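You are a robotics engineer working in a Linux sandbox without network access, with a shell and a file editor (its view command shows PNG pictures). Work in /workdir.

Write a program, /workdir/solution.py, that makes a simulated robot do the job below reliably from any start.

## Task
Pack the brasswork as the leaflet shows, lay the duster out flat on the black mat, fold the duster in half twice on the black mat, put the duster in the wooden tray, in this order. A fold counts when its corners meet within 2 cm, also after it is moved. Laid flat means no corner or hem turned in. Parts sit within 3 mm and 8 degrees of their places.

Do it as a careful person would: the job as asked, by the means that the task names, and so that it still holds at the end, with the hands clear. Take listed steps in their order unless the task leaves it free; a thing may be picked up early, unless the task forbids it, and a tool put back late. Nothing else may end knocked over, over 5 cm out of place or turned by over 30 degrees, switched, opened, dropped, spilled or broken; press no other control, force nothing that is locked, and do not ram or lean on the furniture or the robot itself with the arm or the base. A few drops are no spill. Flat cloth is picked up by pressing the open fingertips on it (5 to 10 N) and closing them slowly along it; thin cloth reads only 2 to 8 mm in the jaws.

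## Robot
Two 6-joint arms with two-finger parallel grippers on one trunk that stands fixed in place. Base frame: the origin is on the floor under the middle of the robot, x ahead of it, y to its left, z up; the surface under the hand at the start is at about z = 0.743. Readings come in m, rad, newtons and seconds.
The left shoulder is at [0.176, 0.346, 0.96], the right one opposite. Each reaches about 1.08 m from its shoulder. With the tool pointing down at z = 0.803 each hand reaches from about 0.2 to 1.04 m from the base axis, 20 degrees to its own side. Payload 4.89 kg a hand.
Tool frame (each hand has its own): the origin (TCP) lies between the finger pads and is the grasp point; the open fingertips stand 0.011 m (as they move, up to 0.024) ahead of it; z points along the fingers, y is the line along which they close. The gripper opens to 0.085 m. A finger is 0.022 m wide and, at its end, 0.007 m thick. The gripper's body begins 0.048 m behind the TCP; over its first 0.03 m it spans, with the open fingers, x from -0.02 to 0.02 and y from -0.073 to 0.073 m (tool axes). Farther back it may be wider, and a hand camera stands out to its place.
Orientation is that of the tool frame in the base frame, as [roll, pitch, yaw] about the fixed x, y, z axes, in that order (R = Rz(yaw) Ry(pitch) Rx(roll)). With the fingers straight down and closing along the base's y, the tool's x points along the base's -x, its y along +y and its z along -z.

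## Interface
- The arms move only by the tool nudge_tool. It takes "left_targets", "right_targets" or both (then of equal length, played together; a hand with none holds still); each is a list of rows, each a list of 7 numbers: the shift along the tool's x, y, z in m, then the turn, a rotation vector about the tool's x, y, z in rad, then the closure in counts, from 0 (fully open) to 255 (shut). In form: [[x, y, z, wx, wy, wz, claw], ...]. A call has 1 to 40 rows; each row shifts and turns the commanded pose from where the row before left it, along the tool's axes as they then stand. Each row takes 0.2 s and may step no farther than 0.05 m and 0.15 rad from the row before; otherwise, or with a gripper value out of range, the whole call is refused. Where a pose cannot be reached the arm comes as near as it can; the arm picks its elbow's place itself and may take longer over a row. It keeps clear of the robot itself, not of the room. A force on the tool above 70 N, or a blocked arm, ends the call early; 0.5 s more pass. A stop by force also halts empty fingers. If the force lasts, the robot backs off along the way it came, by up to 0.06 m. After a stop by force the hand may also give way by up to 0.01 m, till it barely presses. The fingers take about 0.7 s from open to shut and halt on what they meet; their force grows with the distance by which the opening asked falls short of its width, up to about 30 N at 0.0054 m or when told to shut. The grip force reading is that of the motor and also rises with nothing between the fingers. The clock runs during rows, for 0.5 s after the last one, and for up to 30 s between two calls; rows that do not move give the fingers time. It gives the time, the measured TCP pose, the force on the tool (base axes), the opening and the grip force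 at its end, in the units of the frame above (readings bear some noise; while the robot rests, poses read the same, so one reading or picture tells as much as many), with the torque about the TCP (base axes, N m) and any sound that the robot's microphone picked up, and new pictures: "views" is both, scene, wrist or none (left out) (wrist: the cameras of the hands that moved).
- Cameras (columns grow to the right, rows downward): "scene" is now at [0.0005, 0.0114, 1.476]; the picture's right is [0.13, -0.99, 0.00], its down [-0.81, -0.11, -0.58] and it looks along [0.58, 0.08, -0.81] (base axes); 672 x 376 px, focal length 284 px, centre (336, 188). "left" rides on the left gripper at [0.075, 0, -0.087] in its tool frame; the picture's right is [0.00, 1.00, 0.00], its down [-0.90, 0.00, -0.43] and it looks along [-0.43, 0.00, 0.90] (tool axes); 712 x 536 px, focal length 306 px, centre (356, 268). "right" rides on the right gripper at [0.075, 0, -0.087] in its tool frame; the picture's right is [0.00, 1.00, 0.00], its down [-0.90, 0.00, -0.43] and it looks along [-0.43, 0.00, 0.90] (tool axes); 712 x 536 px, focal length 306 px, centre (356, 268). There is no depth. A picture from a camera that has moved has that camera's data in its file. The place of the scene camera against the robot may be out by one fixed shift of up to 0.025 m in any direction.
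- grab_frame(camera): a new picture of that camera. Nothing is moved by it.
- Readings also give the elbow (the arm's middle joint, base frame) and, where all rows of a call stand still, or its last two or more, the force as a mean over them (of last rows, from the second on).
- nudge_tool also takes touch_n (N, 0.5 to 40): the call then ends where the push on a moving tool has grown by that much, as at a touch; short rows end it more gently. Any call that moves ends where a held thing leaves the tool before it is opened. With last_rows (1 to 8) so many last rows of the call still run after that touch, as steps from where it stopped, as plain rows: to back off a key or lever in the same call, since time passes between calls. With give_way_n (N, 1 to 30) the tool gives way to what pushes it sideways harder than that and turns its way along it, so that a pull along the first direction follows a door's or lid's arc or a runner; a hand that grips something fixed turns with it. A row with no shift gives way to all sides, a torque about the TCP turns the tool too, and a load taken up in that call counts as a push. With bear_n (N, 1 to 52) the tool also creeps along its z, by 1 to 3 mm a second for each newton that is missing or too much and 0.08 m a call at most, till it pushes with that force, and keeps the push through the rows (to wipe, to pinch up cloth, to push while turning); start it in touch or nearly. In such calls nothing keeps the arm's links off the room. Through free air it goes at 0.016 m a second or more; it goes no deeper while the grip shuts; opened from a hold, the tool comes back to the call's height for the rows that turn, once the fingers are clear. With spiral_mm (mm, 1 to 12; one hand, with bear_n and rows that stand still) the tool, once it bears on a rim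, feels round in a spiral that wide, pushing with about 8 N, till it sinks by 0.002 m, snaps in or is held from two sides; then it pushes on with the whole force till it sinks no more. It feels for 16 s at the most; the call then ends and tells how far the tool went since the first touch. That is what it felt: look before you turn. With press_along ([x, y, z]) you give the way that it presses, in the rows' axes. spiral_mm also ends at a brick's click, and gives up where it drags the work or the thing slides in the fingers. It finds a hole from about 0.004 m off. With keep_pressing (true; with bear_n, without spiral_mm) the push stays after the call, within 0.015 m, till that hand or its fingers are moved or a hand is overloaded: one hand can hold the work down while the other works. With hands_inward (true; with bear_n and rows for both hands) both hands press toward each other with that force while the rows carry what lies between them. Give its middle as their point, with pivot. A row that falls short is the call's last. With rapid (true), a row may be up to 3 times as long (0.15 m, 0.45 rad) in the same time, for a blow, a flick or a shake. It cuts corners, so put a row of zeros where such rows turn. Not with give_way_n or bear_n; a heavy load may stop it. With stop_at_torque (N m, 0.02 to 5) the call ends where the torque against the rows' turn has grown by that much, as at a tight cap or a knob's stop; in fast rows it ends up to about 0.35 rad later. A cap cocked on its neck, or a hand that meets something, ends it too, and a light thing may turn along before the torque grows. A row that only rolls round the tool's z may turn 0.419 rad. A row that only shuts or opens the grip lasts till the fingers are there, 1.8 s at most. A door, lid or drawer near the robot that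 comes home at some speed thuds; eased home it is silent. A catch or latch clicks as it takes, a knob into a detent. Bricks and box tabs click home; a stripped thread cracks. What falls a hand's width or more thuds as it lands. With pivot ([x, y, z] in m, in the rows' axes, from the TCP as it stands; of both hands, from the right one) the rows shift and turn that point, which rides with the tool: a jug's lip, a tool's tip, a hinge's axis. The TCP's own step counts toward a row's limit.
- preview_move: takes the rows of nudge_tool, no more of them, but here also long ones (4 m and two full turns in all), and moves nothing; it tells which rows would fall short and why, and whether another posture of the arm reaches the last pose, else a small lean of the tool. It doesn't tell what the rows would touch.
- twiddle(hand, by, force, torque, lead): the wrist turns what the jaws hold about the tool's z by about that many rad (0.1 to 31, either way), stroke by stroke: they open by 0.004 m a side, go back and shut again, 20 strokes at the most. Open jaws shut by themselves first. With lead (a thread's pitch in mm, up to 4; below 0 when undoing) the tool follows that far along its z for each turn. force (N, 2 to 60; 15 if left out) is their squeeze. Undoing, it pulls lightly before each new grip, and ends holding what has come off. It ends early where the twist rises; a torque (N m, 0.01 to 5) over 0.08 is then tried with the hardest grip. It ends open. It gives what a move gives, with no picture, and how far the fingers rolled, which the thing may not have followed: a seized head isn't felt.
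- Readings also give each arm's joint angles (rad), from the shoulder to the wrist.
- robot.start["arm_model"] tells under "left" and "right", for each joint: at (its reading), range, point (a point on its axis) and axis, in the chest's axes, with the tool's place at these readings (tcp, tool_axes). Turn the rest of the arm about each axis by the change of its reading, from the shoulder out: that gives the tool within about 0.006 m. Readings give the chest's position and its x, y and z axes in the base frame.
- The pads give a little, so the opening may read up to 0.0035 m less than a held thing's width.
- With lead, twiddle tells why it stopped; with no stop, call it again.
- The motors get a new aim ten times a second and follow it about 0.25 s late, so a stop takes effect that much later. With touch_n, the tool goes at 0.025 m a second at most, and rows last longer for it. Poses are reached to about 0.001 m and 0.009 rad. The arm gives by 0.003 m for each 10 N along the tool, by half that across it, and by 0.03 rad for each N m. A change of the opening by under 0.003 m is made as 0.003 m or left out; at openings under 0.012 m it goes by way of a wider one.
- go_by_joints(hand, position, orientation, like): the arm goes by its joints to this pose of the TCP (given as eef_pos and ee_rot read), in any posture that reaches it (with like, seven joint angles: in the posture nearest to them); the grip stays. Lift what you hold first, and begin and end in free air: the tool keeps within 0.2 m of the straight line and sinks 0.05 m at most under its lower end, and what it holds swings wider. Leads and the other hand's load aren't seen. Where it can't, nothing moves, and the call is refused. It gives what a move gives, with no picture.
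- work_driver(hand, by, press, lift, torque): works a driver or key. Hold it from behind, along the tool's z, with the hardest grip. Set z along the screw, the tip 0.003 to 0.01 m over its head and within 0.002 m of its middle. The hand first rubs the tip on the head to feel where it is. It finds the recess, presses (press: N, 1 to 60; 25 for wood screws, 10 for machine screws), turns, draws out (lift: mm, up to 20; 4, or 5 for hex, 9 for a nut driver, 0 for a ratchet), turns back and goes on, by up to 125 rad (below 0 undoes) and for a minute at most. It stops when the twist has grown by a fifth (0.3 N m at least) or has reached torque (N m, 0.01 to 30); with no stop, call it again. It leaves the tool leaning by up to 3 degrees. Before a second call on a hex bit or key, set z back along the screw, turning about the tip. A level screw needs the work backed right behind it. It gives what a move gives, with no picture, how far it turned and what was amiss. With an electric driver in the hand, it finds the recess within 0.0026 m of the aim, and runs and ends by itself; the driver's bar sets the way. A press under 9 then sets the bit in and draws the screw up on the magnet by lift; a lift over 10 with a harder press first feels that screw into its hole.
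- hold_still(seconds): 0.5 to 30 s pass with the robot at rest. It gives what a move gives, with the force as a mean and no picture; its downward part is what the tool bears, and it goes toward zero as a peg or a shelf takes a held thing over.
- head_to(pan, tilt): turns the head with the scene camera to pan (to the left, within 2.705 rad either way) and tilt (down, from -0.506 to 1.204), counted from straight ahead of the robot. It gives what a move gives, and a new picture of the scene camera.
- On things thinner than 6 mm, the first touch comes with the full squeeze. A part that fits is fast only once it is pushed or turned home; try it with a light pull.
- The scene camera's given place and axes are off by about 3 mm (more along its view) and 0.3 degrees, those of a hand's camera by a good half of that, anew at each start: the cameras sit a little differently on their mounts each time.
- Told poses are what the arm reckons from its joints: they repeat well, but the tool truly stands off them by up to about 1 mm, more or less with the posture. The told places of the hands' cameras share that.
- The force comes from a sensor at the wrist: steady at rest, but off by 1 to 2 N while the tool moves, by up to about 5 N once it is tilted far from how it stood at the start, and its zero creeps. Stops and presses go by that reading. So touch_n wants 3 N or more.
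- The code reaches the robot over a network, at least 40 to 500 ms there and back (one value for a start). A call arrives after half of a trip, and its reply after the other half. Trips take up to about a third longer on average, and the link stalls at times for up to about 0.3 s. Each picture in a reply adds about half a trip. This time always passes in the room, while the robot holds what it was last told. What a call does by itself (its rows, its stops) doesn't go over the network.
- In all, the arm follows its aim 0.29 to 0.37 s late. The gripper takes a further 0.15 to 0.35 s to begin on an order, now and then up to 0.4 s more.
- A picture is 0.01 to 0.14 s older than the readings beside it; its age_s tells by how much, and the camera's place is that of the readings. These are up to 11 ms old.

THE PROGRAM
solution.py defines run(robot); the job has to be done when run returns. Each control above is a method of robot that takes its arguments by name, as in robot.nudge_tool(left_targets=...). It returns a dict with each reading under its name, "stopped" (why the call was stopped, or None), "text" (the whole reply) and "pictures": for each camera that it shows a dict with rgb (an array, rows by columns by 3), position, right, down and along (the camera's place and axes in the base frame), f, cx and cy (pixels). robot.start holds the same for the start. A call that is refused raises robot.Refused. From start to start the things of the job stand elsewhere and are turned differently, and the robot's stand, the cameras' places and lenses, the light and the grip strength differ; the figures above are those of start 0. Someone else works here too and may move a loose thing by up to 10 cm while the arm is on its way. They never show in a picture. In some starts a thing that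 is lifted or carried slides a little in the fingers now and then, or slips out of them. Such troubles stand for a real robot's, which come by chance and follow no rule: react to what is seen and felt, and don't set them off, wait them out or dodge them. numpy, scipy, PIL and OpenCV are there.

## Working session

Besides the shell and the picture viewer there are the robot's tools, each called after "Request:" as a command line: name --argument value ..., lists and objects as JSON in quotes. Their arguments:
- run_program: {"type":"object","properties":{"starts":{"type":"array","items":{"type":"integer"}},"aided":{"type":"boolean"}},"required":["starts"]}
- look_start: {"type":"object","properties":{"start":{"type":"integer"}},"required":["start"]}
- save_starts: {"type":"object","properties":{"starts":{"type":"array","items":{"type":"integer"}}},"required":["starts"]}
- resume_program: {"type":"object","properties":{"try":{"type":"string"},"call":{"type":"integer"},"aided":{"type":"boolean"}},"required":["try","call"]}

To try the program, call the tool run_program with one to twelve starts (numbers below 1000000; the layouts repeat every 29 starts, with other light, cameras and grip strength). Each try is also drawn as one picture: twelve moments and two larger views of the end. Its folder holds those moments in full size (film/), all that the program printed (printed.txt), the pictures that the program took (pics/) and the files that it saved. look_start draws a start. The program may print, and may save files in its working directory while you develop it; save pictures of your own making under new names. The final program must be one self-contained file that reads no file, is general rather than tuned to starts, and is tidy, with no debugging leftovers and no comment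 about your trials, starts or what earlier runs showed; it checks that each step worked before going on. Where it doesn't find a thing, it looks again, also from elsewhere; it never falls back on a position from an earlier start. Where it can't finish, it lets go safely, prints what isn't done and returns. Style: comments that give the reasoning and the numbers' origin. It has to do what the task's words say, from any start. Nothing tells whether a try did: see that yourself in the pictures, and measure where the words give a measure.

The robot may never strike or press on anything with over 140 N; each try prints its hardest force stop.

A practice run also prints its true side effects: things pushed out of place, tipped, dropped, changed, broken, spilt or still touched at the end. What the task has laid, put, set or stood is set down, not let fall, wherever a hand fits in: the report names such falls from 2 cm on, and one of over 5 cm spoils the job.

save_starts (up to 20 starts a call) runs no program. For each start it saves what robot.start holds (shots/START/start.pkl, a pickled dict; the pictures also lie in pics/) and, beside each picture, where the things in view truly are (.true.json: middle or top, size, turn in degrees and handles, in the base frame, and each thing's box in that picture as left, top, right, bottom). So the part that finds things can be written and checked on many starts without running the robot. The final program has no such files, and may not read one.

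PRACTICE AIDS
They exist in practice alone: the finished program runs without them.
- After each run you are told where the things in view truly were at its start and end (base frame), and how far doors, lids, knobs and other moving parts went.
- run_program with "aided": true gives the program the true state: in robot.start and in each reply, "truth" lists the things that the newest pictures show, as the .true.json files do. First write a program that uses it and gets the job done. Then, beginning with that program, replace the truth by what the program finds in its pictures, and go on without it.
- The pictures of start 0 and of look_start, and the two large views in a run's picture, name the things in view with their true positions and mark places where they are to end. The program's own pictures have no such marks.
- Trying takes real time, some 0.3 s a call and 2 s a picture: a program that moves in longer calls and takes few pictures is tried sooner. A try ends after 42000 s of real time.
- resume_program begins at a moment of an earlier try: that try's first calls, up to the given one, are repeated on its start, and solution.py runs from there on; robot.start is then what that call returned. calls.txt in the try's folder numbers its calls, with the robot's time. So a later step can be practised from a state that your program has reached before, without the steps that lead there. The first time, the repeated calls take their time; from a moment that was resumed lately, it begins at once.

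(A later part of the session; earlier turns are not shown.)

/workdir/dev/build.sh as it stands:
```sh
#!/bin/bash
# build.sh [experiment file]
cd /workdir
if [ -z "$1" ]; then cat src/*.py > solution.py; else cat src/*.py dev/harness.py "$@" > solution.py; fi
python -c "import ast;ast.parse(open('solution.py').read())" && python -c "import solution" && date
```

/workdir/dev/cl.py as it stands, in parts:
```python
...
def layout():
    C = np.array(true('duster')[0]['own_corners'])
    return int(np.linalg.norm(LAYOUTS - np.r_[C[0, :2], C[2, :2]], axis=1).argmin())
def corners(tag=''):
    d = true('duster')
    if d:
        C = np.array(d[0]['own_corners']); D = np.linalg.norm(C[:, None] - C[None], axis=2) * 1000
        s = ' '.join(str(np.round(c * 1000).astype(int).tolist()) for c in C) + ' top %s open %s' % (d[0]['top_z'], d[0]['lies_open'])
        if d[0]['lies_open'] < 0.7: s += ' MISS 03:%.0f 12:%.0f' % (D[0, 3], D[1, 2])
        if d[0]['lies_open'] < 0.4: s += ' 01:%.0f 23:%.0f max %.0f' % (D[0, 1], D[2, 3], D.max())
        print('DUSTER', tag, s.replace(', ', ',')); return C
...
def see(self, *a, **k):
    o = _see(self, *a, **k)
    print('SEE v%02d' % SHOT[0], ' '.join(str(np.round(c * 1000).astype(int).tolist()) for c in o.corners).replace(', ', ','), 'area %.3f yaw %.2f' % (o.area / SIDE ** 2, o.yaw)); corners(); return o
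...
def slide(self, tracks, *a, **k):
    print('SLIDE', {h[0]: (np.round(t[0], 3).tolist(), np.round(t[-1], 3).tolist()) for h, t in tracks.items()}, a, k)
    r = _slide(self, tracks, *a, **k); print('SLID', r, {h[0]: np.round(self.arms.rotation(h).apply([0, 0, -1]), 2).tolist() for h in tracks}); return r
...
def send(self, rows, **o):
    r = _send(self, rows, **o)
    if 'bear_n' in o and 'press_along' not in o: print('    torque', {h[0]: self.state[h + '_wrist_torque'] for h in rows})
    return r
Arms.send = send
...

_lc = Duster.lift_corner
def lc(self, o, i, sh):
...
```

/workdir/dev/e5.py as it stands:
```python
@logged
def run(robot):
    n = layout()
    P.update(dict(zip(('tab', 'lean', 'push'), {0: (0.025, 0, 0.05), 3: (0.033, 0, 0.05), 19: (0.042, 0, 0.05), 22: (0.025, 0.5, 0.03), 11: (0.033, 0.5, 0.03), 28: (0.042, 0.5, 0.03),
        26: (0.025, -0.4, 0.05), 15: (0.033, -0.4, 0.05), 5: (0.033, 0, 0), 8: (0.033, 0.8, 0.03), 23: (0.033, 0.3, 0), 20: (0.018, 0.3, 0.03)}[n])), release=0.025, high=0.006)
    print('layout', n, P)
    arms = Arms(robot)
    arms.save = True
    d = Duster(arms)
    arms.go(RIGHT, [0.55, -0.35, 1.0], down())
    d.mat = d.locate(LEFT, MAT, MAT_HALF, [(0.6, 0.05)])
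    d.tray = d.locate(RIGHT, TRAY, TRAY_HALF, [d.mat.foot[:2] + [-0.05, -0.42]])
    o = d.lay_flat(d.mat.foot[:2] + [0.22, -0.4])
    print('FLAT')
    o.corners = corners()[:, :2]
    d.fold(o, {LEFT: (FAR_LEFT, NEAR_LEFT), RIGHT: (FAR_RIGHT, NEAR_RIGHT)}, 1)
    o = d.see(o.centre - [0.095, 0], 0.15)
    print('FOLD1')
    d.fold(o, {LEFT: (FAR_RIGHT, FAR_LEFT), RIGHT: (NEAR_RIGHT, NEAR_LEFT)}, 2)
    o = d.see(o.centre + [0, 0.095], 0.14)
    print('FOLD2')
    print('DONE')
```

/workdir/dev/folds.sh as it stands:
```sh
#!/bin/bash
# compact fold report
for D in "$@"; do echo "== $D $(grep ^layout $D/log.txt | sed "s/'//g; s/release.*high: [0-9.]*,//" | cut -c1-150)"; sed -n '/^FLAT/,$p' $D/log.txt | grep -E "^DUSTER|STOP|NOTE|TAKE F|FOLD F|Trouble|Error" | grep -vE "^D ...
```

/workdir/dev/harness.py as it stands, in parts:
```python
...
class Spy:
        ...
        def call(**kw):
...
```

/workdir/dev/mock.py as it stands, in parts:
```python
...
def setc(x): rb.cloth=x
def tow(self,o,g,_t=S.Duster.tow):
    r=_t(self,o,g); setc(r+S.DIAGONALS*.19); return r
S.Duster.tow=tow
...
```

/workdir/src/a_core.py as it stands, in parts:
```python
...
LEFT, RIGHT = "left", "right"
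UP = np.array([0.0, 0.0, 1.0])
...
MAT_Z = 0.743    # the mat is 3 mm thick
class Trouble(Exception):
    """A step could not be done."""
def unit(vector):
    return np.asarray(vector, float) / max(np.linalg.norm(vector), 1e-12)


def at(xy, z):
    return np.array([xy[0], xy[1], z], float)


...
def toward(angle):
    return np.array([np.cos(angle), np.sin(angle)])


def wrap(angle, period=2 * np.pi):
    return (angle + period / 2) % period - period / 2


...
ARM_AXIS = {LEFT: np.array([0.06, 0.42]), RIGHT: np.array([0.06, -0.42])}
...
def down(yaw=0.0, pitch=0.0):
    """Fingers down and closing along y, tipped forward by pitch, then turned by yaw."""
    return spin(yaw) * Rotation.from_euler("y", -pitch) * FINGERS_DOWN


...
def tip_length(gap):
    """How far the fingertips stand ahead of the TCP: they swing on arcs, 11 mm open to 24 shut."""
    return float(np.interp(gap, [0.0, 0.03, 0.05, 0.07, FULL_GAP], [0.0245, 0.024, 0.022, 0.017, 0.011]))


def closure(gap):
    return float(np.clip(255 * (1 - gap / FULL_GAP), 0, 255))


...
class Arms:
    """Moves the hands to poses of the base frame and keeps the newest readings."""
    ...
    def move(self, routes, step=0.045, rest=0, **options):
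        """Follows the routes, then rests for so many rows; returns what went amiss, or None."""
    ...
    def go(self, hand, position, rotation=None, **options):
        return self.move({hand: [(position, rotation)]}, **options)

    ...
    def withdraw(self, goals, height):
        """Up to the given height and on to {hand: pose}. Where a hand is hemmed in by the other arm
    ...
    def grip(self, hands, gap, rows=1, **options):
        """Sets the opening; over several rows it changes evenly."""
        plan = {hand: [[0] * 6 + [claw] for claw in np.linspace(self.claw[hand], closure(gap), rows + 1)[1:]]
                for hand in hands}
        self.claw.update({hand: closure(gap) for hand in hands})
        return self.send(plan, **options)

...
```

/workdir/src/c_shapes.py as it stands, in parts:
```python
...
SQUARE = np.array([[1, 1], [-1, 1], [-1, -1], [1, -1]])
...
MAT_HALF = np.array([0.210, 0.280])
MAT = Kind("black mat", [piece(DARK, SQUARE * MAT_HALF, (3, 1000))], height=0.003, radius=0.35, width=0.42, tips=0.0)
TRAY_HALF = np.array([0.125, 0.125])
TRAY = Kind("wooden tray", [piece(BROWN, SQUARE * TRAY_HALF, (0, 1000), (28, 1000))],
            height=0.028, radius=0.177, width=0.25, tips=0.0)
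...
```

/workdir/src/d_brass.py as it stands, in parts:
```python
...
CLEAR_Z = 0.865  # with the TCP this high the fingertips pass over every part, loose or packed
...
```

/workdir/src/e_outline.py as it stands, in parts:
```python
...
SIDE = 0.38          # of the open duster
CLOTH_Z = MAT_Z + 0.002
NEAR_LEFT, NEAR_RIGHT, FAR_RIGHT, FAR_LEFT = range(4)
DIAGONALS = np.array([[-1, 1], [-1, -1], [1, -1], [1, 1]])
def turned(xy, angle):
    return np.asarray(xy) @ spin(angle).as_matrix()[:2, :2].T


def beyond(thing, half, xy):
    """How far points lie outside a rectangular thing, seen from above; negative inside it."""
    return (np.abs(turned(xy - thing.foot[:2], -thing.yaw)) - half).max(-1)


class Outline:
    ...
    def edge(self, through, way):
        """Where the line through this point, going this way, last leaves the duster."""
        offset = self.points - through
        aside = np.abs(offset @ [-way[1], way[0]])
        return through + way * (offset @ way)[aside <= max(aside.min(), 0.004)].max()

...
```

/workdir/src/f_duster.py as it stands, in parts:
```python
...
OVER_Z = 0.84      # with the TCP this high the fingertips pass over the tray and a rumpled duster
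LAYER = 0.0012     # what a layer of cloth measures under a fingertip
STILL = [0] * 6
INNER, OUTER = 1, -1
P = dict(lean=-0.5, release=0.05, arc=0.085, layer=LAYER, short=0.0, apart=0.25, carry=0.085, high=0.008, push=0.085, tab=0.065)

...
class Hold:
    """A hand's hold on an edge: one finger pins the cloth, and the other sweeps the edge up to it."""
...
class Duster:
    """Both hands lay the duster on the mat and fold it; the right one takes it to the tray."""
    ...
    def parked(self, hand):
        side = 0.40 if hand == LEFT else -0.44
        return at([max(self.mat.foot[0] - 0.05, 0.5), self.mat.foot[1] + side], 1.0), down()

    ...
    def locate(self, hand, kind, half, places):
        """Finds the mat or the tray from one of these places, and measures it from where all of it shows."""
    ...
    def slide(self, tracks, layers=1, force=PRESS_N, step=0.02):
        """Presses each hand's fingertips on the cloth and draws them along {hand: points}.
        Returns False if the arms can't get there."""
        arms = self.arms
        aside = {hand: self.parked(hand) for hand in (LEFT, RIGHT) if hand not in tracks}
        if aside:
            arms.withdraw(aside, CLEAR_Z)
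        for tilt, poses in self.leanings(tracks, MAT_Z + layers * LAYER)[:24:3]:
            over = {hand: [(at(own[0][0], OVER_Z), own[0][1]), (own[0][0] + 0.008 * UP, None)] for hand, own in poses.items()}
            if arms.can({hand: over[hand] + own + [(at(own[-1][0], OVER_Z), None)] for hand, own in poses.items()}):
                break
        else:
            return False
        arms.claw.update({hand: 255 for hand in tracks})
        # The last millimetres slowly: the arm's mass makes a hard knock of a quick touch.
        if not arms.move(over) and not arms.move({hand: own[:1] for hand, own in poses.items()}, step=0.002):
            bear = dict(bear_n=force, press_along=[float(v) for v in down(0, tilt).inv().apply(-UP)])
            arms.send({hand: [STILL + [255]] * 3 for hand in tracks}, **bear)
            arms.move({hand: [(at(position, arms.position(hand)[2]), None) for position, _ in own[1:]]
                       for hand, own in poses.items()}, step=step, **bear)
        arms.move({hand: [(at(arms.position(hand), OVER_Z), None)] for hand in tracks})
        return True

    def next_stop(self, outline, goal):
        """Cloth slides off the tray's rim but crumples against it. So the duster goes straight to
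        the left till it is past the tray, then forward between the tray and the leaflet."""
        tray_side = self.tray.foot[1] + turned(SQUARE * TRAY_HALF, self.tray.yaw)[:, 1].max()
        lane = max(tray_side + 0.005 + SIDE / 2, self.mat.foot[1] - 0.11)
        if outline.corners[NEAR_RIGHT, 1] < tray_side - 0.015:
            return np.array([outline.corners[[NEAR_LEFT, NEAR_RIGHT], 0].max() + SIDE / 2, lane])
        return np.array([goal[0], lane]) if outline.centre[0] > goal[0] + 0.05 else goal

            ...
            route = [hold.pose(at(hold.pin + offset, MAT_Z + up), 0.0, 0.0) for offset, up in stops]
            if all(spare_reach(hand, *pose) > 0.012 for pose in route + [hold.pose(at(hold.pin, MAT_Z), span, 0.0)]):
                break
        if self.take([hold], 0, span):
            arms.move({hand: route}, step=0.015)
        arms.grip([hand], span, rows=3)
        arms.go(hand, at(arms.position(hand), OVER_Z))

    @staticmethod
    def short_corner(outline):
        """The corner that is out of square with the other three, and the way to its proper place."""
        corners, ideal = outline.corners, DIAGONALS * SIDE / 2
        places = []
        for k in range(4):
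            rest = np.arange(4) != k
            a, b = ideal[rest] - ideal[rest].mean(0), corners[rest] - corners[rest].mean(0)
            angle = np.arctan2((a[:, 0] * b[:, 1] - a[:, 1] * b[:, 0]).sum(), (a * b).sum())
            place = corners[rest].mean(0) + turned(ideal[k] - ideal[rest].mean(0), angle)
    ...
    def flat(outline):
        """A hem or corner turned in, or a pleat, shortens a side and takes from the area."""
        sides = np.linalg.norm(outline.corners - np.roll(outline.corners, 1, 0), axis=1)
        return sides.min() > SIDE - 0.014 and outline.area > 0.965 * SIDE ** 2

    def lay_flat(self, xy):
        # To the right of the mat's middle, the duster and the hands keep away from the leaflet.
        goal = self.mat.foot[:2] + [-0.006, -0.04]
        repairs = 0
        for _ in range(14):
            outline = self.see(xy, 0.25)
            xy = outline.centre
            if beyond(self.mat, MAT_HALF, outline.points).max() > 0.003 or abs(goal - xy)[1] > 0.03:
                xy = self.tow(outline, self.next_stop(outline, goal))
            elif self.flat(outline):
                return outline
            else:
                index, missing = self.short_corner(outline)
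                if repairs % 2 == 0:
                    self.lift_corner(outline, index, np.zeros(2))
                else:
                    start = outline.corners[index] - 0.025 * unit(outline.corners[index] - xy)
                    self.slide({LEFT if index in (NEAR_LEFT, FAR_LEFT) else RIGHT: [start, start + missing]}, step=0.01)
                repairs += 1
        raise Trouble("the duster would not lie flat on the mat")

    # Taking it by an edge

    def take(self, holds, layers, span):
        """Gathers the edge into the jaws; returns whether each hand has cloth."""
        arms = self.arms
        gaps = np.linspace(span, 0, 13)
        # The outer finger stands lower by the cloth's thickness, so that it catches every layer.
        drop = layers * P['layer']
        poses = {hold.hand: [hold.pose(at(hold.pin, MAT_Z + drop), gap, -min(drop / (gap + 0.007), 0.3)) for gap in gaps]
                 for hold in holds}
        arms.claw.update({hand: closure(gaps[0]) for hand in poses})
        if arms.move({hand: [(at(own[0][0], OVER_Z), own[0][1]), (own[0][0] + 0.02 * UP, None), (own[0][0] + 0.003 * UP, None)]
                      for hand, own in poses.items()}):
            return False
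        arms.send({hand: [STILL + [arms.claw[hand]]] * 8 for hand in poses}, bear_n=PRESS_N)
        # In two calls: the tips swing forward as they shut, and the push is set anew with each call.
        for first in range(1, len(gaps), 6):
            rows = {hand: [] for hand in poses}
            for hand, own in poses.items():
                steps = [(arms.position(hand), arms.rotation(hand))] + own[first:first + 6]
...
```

View /workdir/dev/m.png

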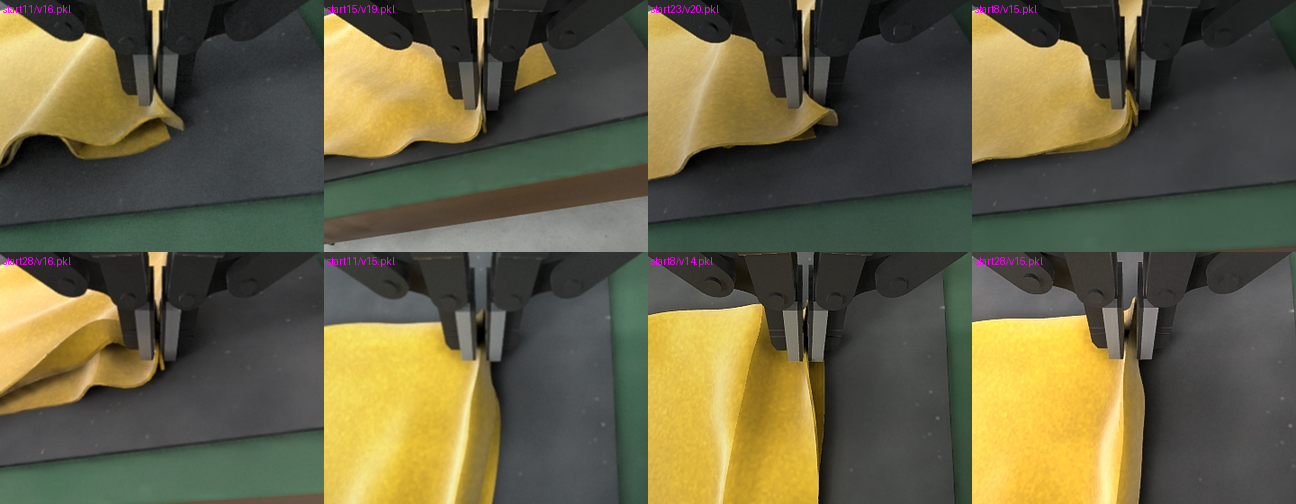

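```bash
cd /workdir; python - <<'E'
p='src/f_duster.py'; s=open(p).read()
s=s.replace("P = dict(lean=-0.5, release=0.05, arc=0.085, layer=LAYER, short=0.0, apart=0.25, carry=0.085, high=0.008, push=0.085, tab=0.065)",
 "P = dict(lean=0.0, release=0.035, arc=0.085, short=0.008, carry=0.085, high=0.006, tab=(0.037, 0.045, 0.065), force=14, iron=7, aside=0.0, slidegap=0.012, way=(0.7, 0.7), far=0.07)")
s=s.replace("LAYER = 0.0012 ","LAYER = 0.0017 ")
s=s.replace("arms.claw.update({hand: 255 for hand in tracks})","arms.claw.update({hand: closure(P['slidegap']) for hand in tracks})").replace("[STILL + [255]] * 3","[STILL + [arms.claw[hand]]] * 3")
a=s.index('    def next_stop('); b=s.index('    @staticmethod\n    def short_corner')
s=s[:a]+'''    def next_leg(self, outline, goal):
        """Where the duster goes next, and its leading corners (for the left hand and for the right).
        Cloth slides off the tray's rim but crumples against it. So it goes straight to the left
        till it is past the tray, then forward between the tray and the leaflet."""
        tray_side = self.tray.foot[1] + turned(SQUARE * TRAY_HALF, self.tray.yaw)[:, 1].max()
        lane = max(tray_side + 0.005 + SIDE / 2, self.mat.foot[1] - 0.11)
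        edges = [[NEAR_LEFT, FAR_LEFT], [NEAR_LEFT, NEAR_RIGHT], [FAR_LEFT, FAR_RIGHT], [NEAR_RIGHT, FAR_RIGHT]]
        if outline.corners[NEAR_RIGHT, 1] < tray_side - 0.015:
            return np.array([outline.corners[edges[1], 0].max() + SIDE / 2, lane]), edges[0]
        if outline.centre[0] > goal[0] + 0.05:
            return np.array([goal[0], max(lane, min(outline.centre[1], goal[1]))]), edges[1]
        return goal, max(edges, key=lambda edge: DIAGONALS[edge].sum(0) @ (goal - outline.centre))

    def tow(self, outline, goal, edge):
        """Draws the duster toward goal by this edge, for as far as the fingers can go at once.
        Returns where its middle should then be."""
        shares = np.linspace(0, 1, 41)
        length = np.linalg.norm(goal - outline.centre) + abs(outline.yaw) * SIDE / 2

        def way(point):  # it is turned square over the first two thirds of the way
            offset = np.exp(-1j * outline.yaw * np.minimum(1.5 * shares, 1)) * complex(*(point - outline.centre))
            return outline.centre + np.outer(shares, goal - outline.centre) + np.c_[offset.real, offset.imag]

        def free(hand, track):
            # A pressing finger jams against the mat's 3 mm edge, so one that starts beside it stays there.
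            beside = beyond(self.mat, MAT_HALF, track)
            return (((beside[0] < -0.008) | (beside > 0.02)) & (beyond(self.tray, TRAY_HALF, track) > 0.03)
                    & (np.linalg.norm(track - ARM_AXIS[hand], axis=1) < 1.02))
        start, end = outline.corners[edge]
        outward = unit(start + end - 2 * outline.centre)
        spots = [(along, abs(inset - 0.025), outline.edge(start + along / SIDE * (end - start), outward) - inset * outward)
                 for along, inset in product(np.arange(0.025, SIDE - 0.02, 0.015), (0.014, 0.028))]
        choices = {LEFT: [], RIGHT: []}
        for (along, cost, spot), hand in product(spots, choices):
            share = shares[max(np.argmin(np.r_[free(hand, way(spot)), False]) - 1, 0)]
            # A leading corner that overhangs its finger by much catches on the mat and rolls under.
            if share * length > min(0.06, 0.7 * length) and (hand == RIGHT or along < 0.06):
                choices[hand].append((share, along, cost, way(spot)))
        # Two fingers near the corners keep the edge taut. One alone serves for a short way only.
        plans = [(min(left[0], right[0]), {LEFT: left, RIGHT: right}, left[1] + SIDE - right[1] + left[2] + right[2])
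                 for left, right in product(*choices.values()) if right[1] - left[1] > 0.235]
        plans += [(min(left[0], 0.09 / length), {LEFT: left}, left[1] + left[2]) for left in choices[LEFT]]
        plans.sort(key=lambda plan: 0.7 * plan[2] - plan[0] * (length + 0.1))
        for count in (2, 1):
            for share, hands, _ in [plan for plan in plans if len(plan[1]) == count][:17:4]:
                stops = np.linspace(0, 40 * share, 4).round().astype(int)
                if self.slide({hand: own[3][stops] for hand, own in hands.items()}):
                    return way(outline.centre)[stops[-1]]
        # No finger gets at the first corner. Drawn aslant from the edge's other end, it trails out.
        shift = P['far'] * (P['way'][0] * unit(end - start) + P['way'][1] * outward)
        for _, _, spot in spots[:len(spots) // 3:-2]:
            track = spot + np.outer(shares, shift)
            if free(RIGHT, track).all() and self.slide({RIGHT: track[::20]}):
                return outline.centre + shift
        raise Trouble("the duster lies where the hands can't draw it")

'''+s[b:]
a=s.index('    def lay_flat('); 
s=s[:a]+'''    def lay_flat(self, xy):
        # To the right of the mat's middle, the duster and the hands keep away from the leaflet.
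        goal = self.mat.foot[:2] + [-0.006, -0.04]
        repairs = 0
        for _ in range(12):
            outline = self.see(xy, 0.25)
            xy = outline.centre
            if beyond(self.mat, MAT_HALF, outline.points).max() > 0.003 or abs(goal - xy)[1] > 0.03:
                xy = self.tow(outline, *self.next_leg(outline, goal))
            elif self.flat(outline):
                return outline
            else:
                index, missing = self.short_corner(outline)
                start = outline.corners[index] - 0.025 * unit(outline.corners[index] - xy)
                self.slide({LEFT if index in (NEAR_LEFT, FAR_LEFT) else RIGHT: [start, start + missing * (-1.5 if repairs == 1 else 1)]}, step=0.01)
                repairs += 1
        raise Trouble("the duster would not lie flat on the mat")

    # Taking it by an edge

    def load_share(self, hold):
        """Where the hand bears on the cloth: -1 on its outer finger alone, 1 on its inner one."""
        force, torque = (np.array(self.arms.state[hold.hand + name]) for name in ("_contact_force", "_wrist_torque"))
        inward, gap = at(hold.inward, 0), self.arms.gap(hold.hand)
        return -(torque @ np.cross(UP, inward) + tip_length(gap) * force @ inward) / max(force[2], 3) / (gap / 2 + 0.003)

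    def take(self, hold, layers, tab):
        """Gathers the edge into the jaws; returns whether they have cloth."""
        arms, hand = self.arms, hold.hand
        # The outer finger starts beyond the cloth, but on the mat: it would jam against the mat's edge.
        span = tab + np.clip(-beyond(self.mat, MAT_HALF, hold.pin - tab * hold.inward) - 0.004, 0.003, 0.009)

        def pose(gap, drop):  # the outer finger stands lower by the cloth's thickness, to catch every layer
            return hold.pose(at(hold.pin, MAT_Z + drop), gap, -min(drop / (gap + 0.007), 0.25))

        def bear(gaps, drop):
            steps = [(arms.position(hand), arms.rotation(hand))] + [pose(gap, drop) for gap in gaps]
            rows = [[*r0.inv().apply((p1 - p0) * [1, 1, 0]), *(r0.inv() * r1).as_rotvec().clip(-0.08, 0.08), closure(gap)]
                    for (p0, r0), (p1, r1), gap in zip(steps, steps[1:], gaps)]
            arms.send({hand: rows}, bear_n=P['force'])
        drop = layers * LAYER
        position, rotation = pose(span, drop)
        arms.claw[hand] = closure(span)
        if arms.move({hand: [(at(position, OVER_Z), rotation), (position + 0.02 * UP, None), (position + 0.002 * UP, None)]}):
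            return False
        bear([span] * 7, drop)
        for change in (0.001, 0.001, 0.0007, 0.0005):
            share = self.load_share(hold)
            print('    share', share, drop)
            if abs(share) < 0.4:
                break
            drop += change * np.sign(share)
            bear([span] * 3, drop)
        # In two calls: the tips swing forward as they shut, and the push is set anew with each call.
        for gaps in np.split(np.linspace(span, 0, 15)[1:], 2):
            bear(gaps, drop)
        arms.grip([hand], 0.0, rows=2)
        return self.holding([hold])

    def holding(self, holds):
        return all(self.arms.gap(hold.hand) > 0.0008 for hold in holds)

    def let_go(self, holds):
        hands = [hold.hand for hold in holds]
        self.arms.grip(hands, 0.035, rows=2)
        self.arms.move({hand: [(at(self.arms.position(hand), OVER_Z), None)] for hand in hands}, step=0.03)

    def release(self, holds, tips, lean, tab, level, sideways):
        """Opens away from the outer finger, which then unrolls the gathered edge and presses it flat."""
        arms = self.arms
        gap = P['release']
        arms.claw.update({hold.hand: closure(gap) for hold in holds})
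        arms.move({hold.hand: [hold.pose(tip + max(gap * np.sin(lean), 0) * UP, gap, lean, OUTER)] for hold, tip in zip(holds, tips)}, step=0.006, rest=2)
        self.peek(holds, 'open')
        arms.move({hold.hand: [hold.pose(at(tip, level + 0.003), gap, -0.1, OUTER),
                               hold.pose(at(tip[:2] + (tab + 0.002) * hold.inward + P['aside'] * side, level + 0.003), gap, -0.1, OUTER)]
                   for hold, tip, side in zip(holds, tips, sideways)}, step=0.008)
        if P['iron']:
            arms.send({hold.hand: [STILL + [closure(gap)]] * 7 for hold in holds}, bear_n=P['iron'])
        self.peek(holds, 'pressed')
        arms.shift({hold.hand: 0.06 * UP for hold in holds}, step=0.03)

    def peek(self, holds, tag):
        pass

    def fold(self, outline, pairs, layers):
        """Carries two corners over to two others: {hand: (from, to)}."""
        arms = self.arms
        holds, ends, sideways = [], [], []
        tab = P['tab'][layers - 1]
        (a, a2), (b, b2) = (outline.corners[list(pair)] for pair in pairs.values())
        inward = unit(a2 + b2 - a - b)
        close = np.linalg.norm(a - b) < 0.3
        for hand, corner, other, target, other_target in zip(pairs, (a, b), (b, a), (a2, b2), (b2, a2)):
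            along = 0.028
            pin = outline.edge(corner + along * unit(other - corner), -inward) + tab * inward
            holds.append(Hold(hand, pin, inward, 0.0))
            ends.append(target + along * unit(other_target - target) - inward * ((pin - corner) @ inward + P['short']))
            sideways.append(unit(target - other_target))
        for hold in holds:
            if not self.take(hold, layers, tab):
                self.let_go(holds)
                return False
            if close and hold is holds[0]:
                hold.pitch = 0.45
                arms.move({hold.hand: [hold.pose(at(hold.pin, MAT_Z + 0.012), 0.0, -0.25)]}, step=0.01)
        self.peek(holds, 'taken')
        level = MAT_Z + 0.004 * layers
        low = level + P['high']
        if close:
            holds[0].pitch, holds[1].pitch = 0.28, -0.22

        def route(hold, end):
            return [hold.pose(at(hold.pin + share * (end - hold.pin), MAT_Z + share * (low - MAT_Z) + 0.005 * (share < 1) + P['arc'] * np.sin(np.pi * share)), 0.0,
                              -0.25 + share * (P['lean'] + 0.25)) for share in np.linspace(0, 1, 9)[1:]]
        routes = {hold.hand: route(hold, end) for hold, end in zip(holds, ends)}
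        arms.move({hand: own[:2] for hand, own in routes.items()}, step=0.018)
        self.peek(holds, 'lifted')
        arms.move({hand: own[2:] for hand, own in routes.items()}, step=0.018)
        held = self.holding(holds)
        self.peek(holds, 'carried')
        self.release(holds, [at(end, low) for end in ends], P['lean'], tab, level, sideways)
        return held

    def stow(self, outline):
        """Draws the folded duster by its thick edge over the rim and lays it in the middle of the tray."""
        arms = self.arms
        tab = P['tab'][2]
        middle = outline.corners[[NEAR_RIGHT, FAR_RIGHT]].mean(0)
        inward = unit(outline.centre - middle)
        hold = Hold(RIGHT, outline.edge(middle, -inward) + tab * inward, inward, 0.0)
        arms.withdraw({LEFT: self.parked(LEFT)}, CLEAR_Z)
        if not self.take(hold, 4, tab):
            self.let_go([hold])
            return False
        back = toward(np.pi / 2 + wrap(self.tray.yaw, np.pi / 2))
        end = self.tray.foot[:2] - back * (SIDE / 4 - tab)
        there = Hold(RIGHT, end, back, 0.0)
        height = P['carry']
        tip = at(end, CLOTH_Z + 0.015)
        arms.move({RIGHT: [hold.pose(at(hold.pin - height * inward, CLOTH_Z + height), 0.0, -0.3),
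                           there.pose(at(end + height * back, CLOTH_Z + height), 0.0, -0.1), there.pose(tip, 0.0, 0.0)]}, step=0.018)
        held = self.holding([hold])
        self.let_go([there])
        return held
'''
open(p,'w').write(s)
p='dev/cl.py'; s=open(p).read()
s=s[:s.index('_lc = Duster.lift_corner')]
s=s.replace("""    if 'bear_n' in o and 'press_along' not in o: print('    torque', {h[0]: self.state[h + '_wrist_torque'] for h in rows})
""","")
open(p,'w').write(s)
open('dev/e5.py','w').write('''@logged
def run(robot):
    n = layout()
    key = n, round(float(np.array(robot.start['pictures']['left']['position'])[0]) * 1e4)
    A, B = dict(way=(0.7, 0.7), far=0.07), dict(way=(0.4, 0.9), far=0.08)
    V = {0: dict(iron=0), 3: dict(iron=7), 9: dict(iron=7, aside=0.014), 11: dict(iron=20, aside=0.014), 19: dict(iron=7, tab=(0.033, 0.04, 0.065)),
         22: dict(iron=7, aside=0.014, tab=(0.042, 0.052, 0.065)), 5: dict(A, iron=7, force=20, tab=(0.033, 0.04, 0.05)), 15: dict(B, iron=7, force=10), 18: dict(A, iron=7, aside=0.014, force=20),
         20: dict(B, iron=7, aside=0.02, tab=(0.037, 0.052, 0.075)), 23: dict(A, iron=20), 26: dict(B, iron=0, tab=(0.033, 0.04, 0.05))}
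    P.update(V[n])
    print('layout', n, V[n])
    arms = Arms(robot)
    arms.save = True
    d = Duster(arms)
    arms.go(RIGHT, [0.55, -0.35, 1.0], down())
    d.mat = d.locate(LEFT, MAT, MAT_HALF, [(0.6, 0.05)])
    d.tray = d.locate(RIGHT, TRAY, TRAY_HALF, [d.mat.foot[:2] + [-0.05, -0.42]])
    o = d.lay_flat(d.mat.foot[:2] + [0.22, -0.4])
    print('FLAT')
    o.corners = corners()[:, :2]
    if not d.fold(o, {RIGHT: (FAR_RIGHT, NEAR_RIGHT), LEFT: (FAR_LEFT, NEAR_LEFT)}, 1): return
    o = d.see(o.centre - [0.095, 0], 0.17)
    print('FOLD1')
    if not d.fold(o, {RIGHT: (NEAR_RIGHT, NEAR_LEFT), LEFT: (FAR_RIGHT, FAR_LEFT)}, 2): return
    o = d.see(o.centre + [0, 0.095], 0.14)
    print('FOLD2')
    d.stow(o)
    o = d.see(d.tray.foot[:2], 0.14)
    print('DONE')
''')
s=open('dev/mock.py').read().replace("def tow(self,o,g,_t=S.Duster.tow):\n    r=_t(self,o,g)","def tow(self,o,*g,_t=S.Duster.tow):\n    r=_t(self,o,*g)"); open('dev/mock.py','w').write(s)
open('dev/folds.sh','w').write('''#!/bin/bash
# compact fold report
for D in "$@"; do echo "== $D $(grep ^layout $D/log.txt | sed "s/'//g" | cut -c1-150)"; sed -n '/^FLAT/,$p' $D/log.txt | grep -E "^DUSTER|STOP|NOTE|TAKE F|FOLD F|Trouble|Error" | grep -vE "^DUSTER (taken|lifted|open|carried)" | sed 's/DUSTER *//; s/nudge_tool//; s/ top [0-9.]*//; s/ open [0-9.]*//; s/[LR]\\[.*STOP: stopped in/STOP/; s/; the comm.*//; s/ [LR]\\[.*NOTE//; s/pressed/p/' | cut -c1-140; done
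''')
E
dev/build.sh dev/cl.py dev/e5.py; for n in 0 23 5 26 9; do python dev/mock.py $n; grep -E "^SLIDE" /tmp/mock/log.txt | cut -c1-120; done
```

```text
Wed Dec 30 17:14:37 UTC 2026
DONE
t=168.0
SLIDE {'l': ([0.645, -0.145], [0.65, 0.149]), 'r': ([0.891, -0.215], [0.905, 0.149])} () {}
SLIDE {'l': ([0.655, 0.157], [0.365, 0.156]), 'r': ([0.655, -0.161], [0.365, -0.161])} () {}
SLIDE {'l': ([0.363, 0.153], [0.362, 0.222]), 'r': ([0.696, 0.153], [0.695, 0.222])} () {}
DONE
t=235.8
SLIDE {'r': ([0.988, -0.226], [1.042, -0.182])} () {}
SLIDE {'l': ([0.773, -0.156], [0.772, -0.049]), 'r': ([1.015, -0.17], [1.014, -0.063])} () {}
SLIDE {'l': ([0.773, -0.063], [0.772, 0.026])} () {}
SLIDE {'l': ([0.773, 0.025], [0.772, 0.114])} () {}
SLIDE {'l': ([0.772, 0.116], [0.771, 0.159])} () {}
SLIDE {'l': ([0.775, 0.162], [0.516, 0.162]), 'r': ([0.775, -0.155], [0.516, -0.155])} () {}
SLIDE {'l': ([0.513, 0.159], [0.513, 0.222]), 'r': ([0.846, 0.159], [0.845, 0.222])} () {}
DONE
t=203.2
SLIDE {'r': ([0.984, -0.166], [1.031, -0.113])} () {}
SLIDE {'l': ([0.709, -0.12], [0.708, 0.076]), 'r': ([0.951, -0.12], [0.95, 0.076])} () {}
SLIDE {'l': ([0.708, 0.076], [0.707, 0.159])} () {}
SLIDE {'l': ([0.71, 0.163], [0.467, 0.163]), 'r': ([0.71, -0.153], [0.466, -0.153])} () {}
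SLIDE {'l': ([0.464, 0.16], [0.463, 0.222]), 'r': ([0.796, 0.16], [0.796, 0.222])} () {}
DONE
t=197.4
SLIDE {'r': ([0.808, -0.152], [0.809, -0.073])} () {}
SLIDE {'l': ([0.556, -0.117], [0.555, 0.16]), 'r': ([0.889, -0.117], [0.888, 0.16])} () {}
SLIDE {'l': ([0.559, 0.164], [0.315, 0.164]), 'r': ([0.559, -0.153], [0.315, -0.154])} () {}
SLIDE {'l': ([0.313, 0.16], [0.312, 0.222]), 'r': ([0.646, 0.16], [0.645, 0.223])} () {}
DONE
t=171.0
SLIDE {'l': ([0.525, -0.16], [0.524, 0.151]), 'r': ([0.856, -0.155], [0.854, 0.16])} () {}
SLIDE {'l': ([0.528, 0.164], [0.315, 0.164]), 'r': ([0.528, -0.154], [0.315, -0.154])} () {}
SLIDE {'l': ([0.313, 0.16], [0.313, 0.222]), 'r': ([0.646, 0.16], [0.645, 0.222])} () {}
```

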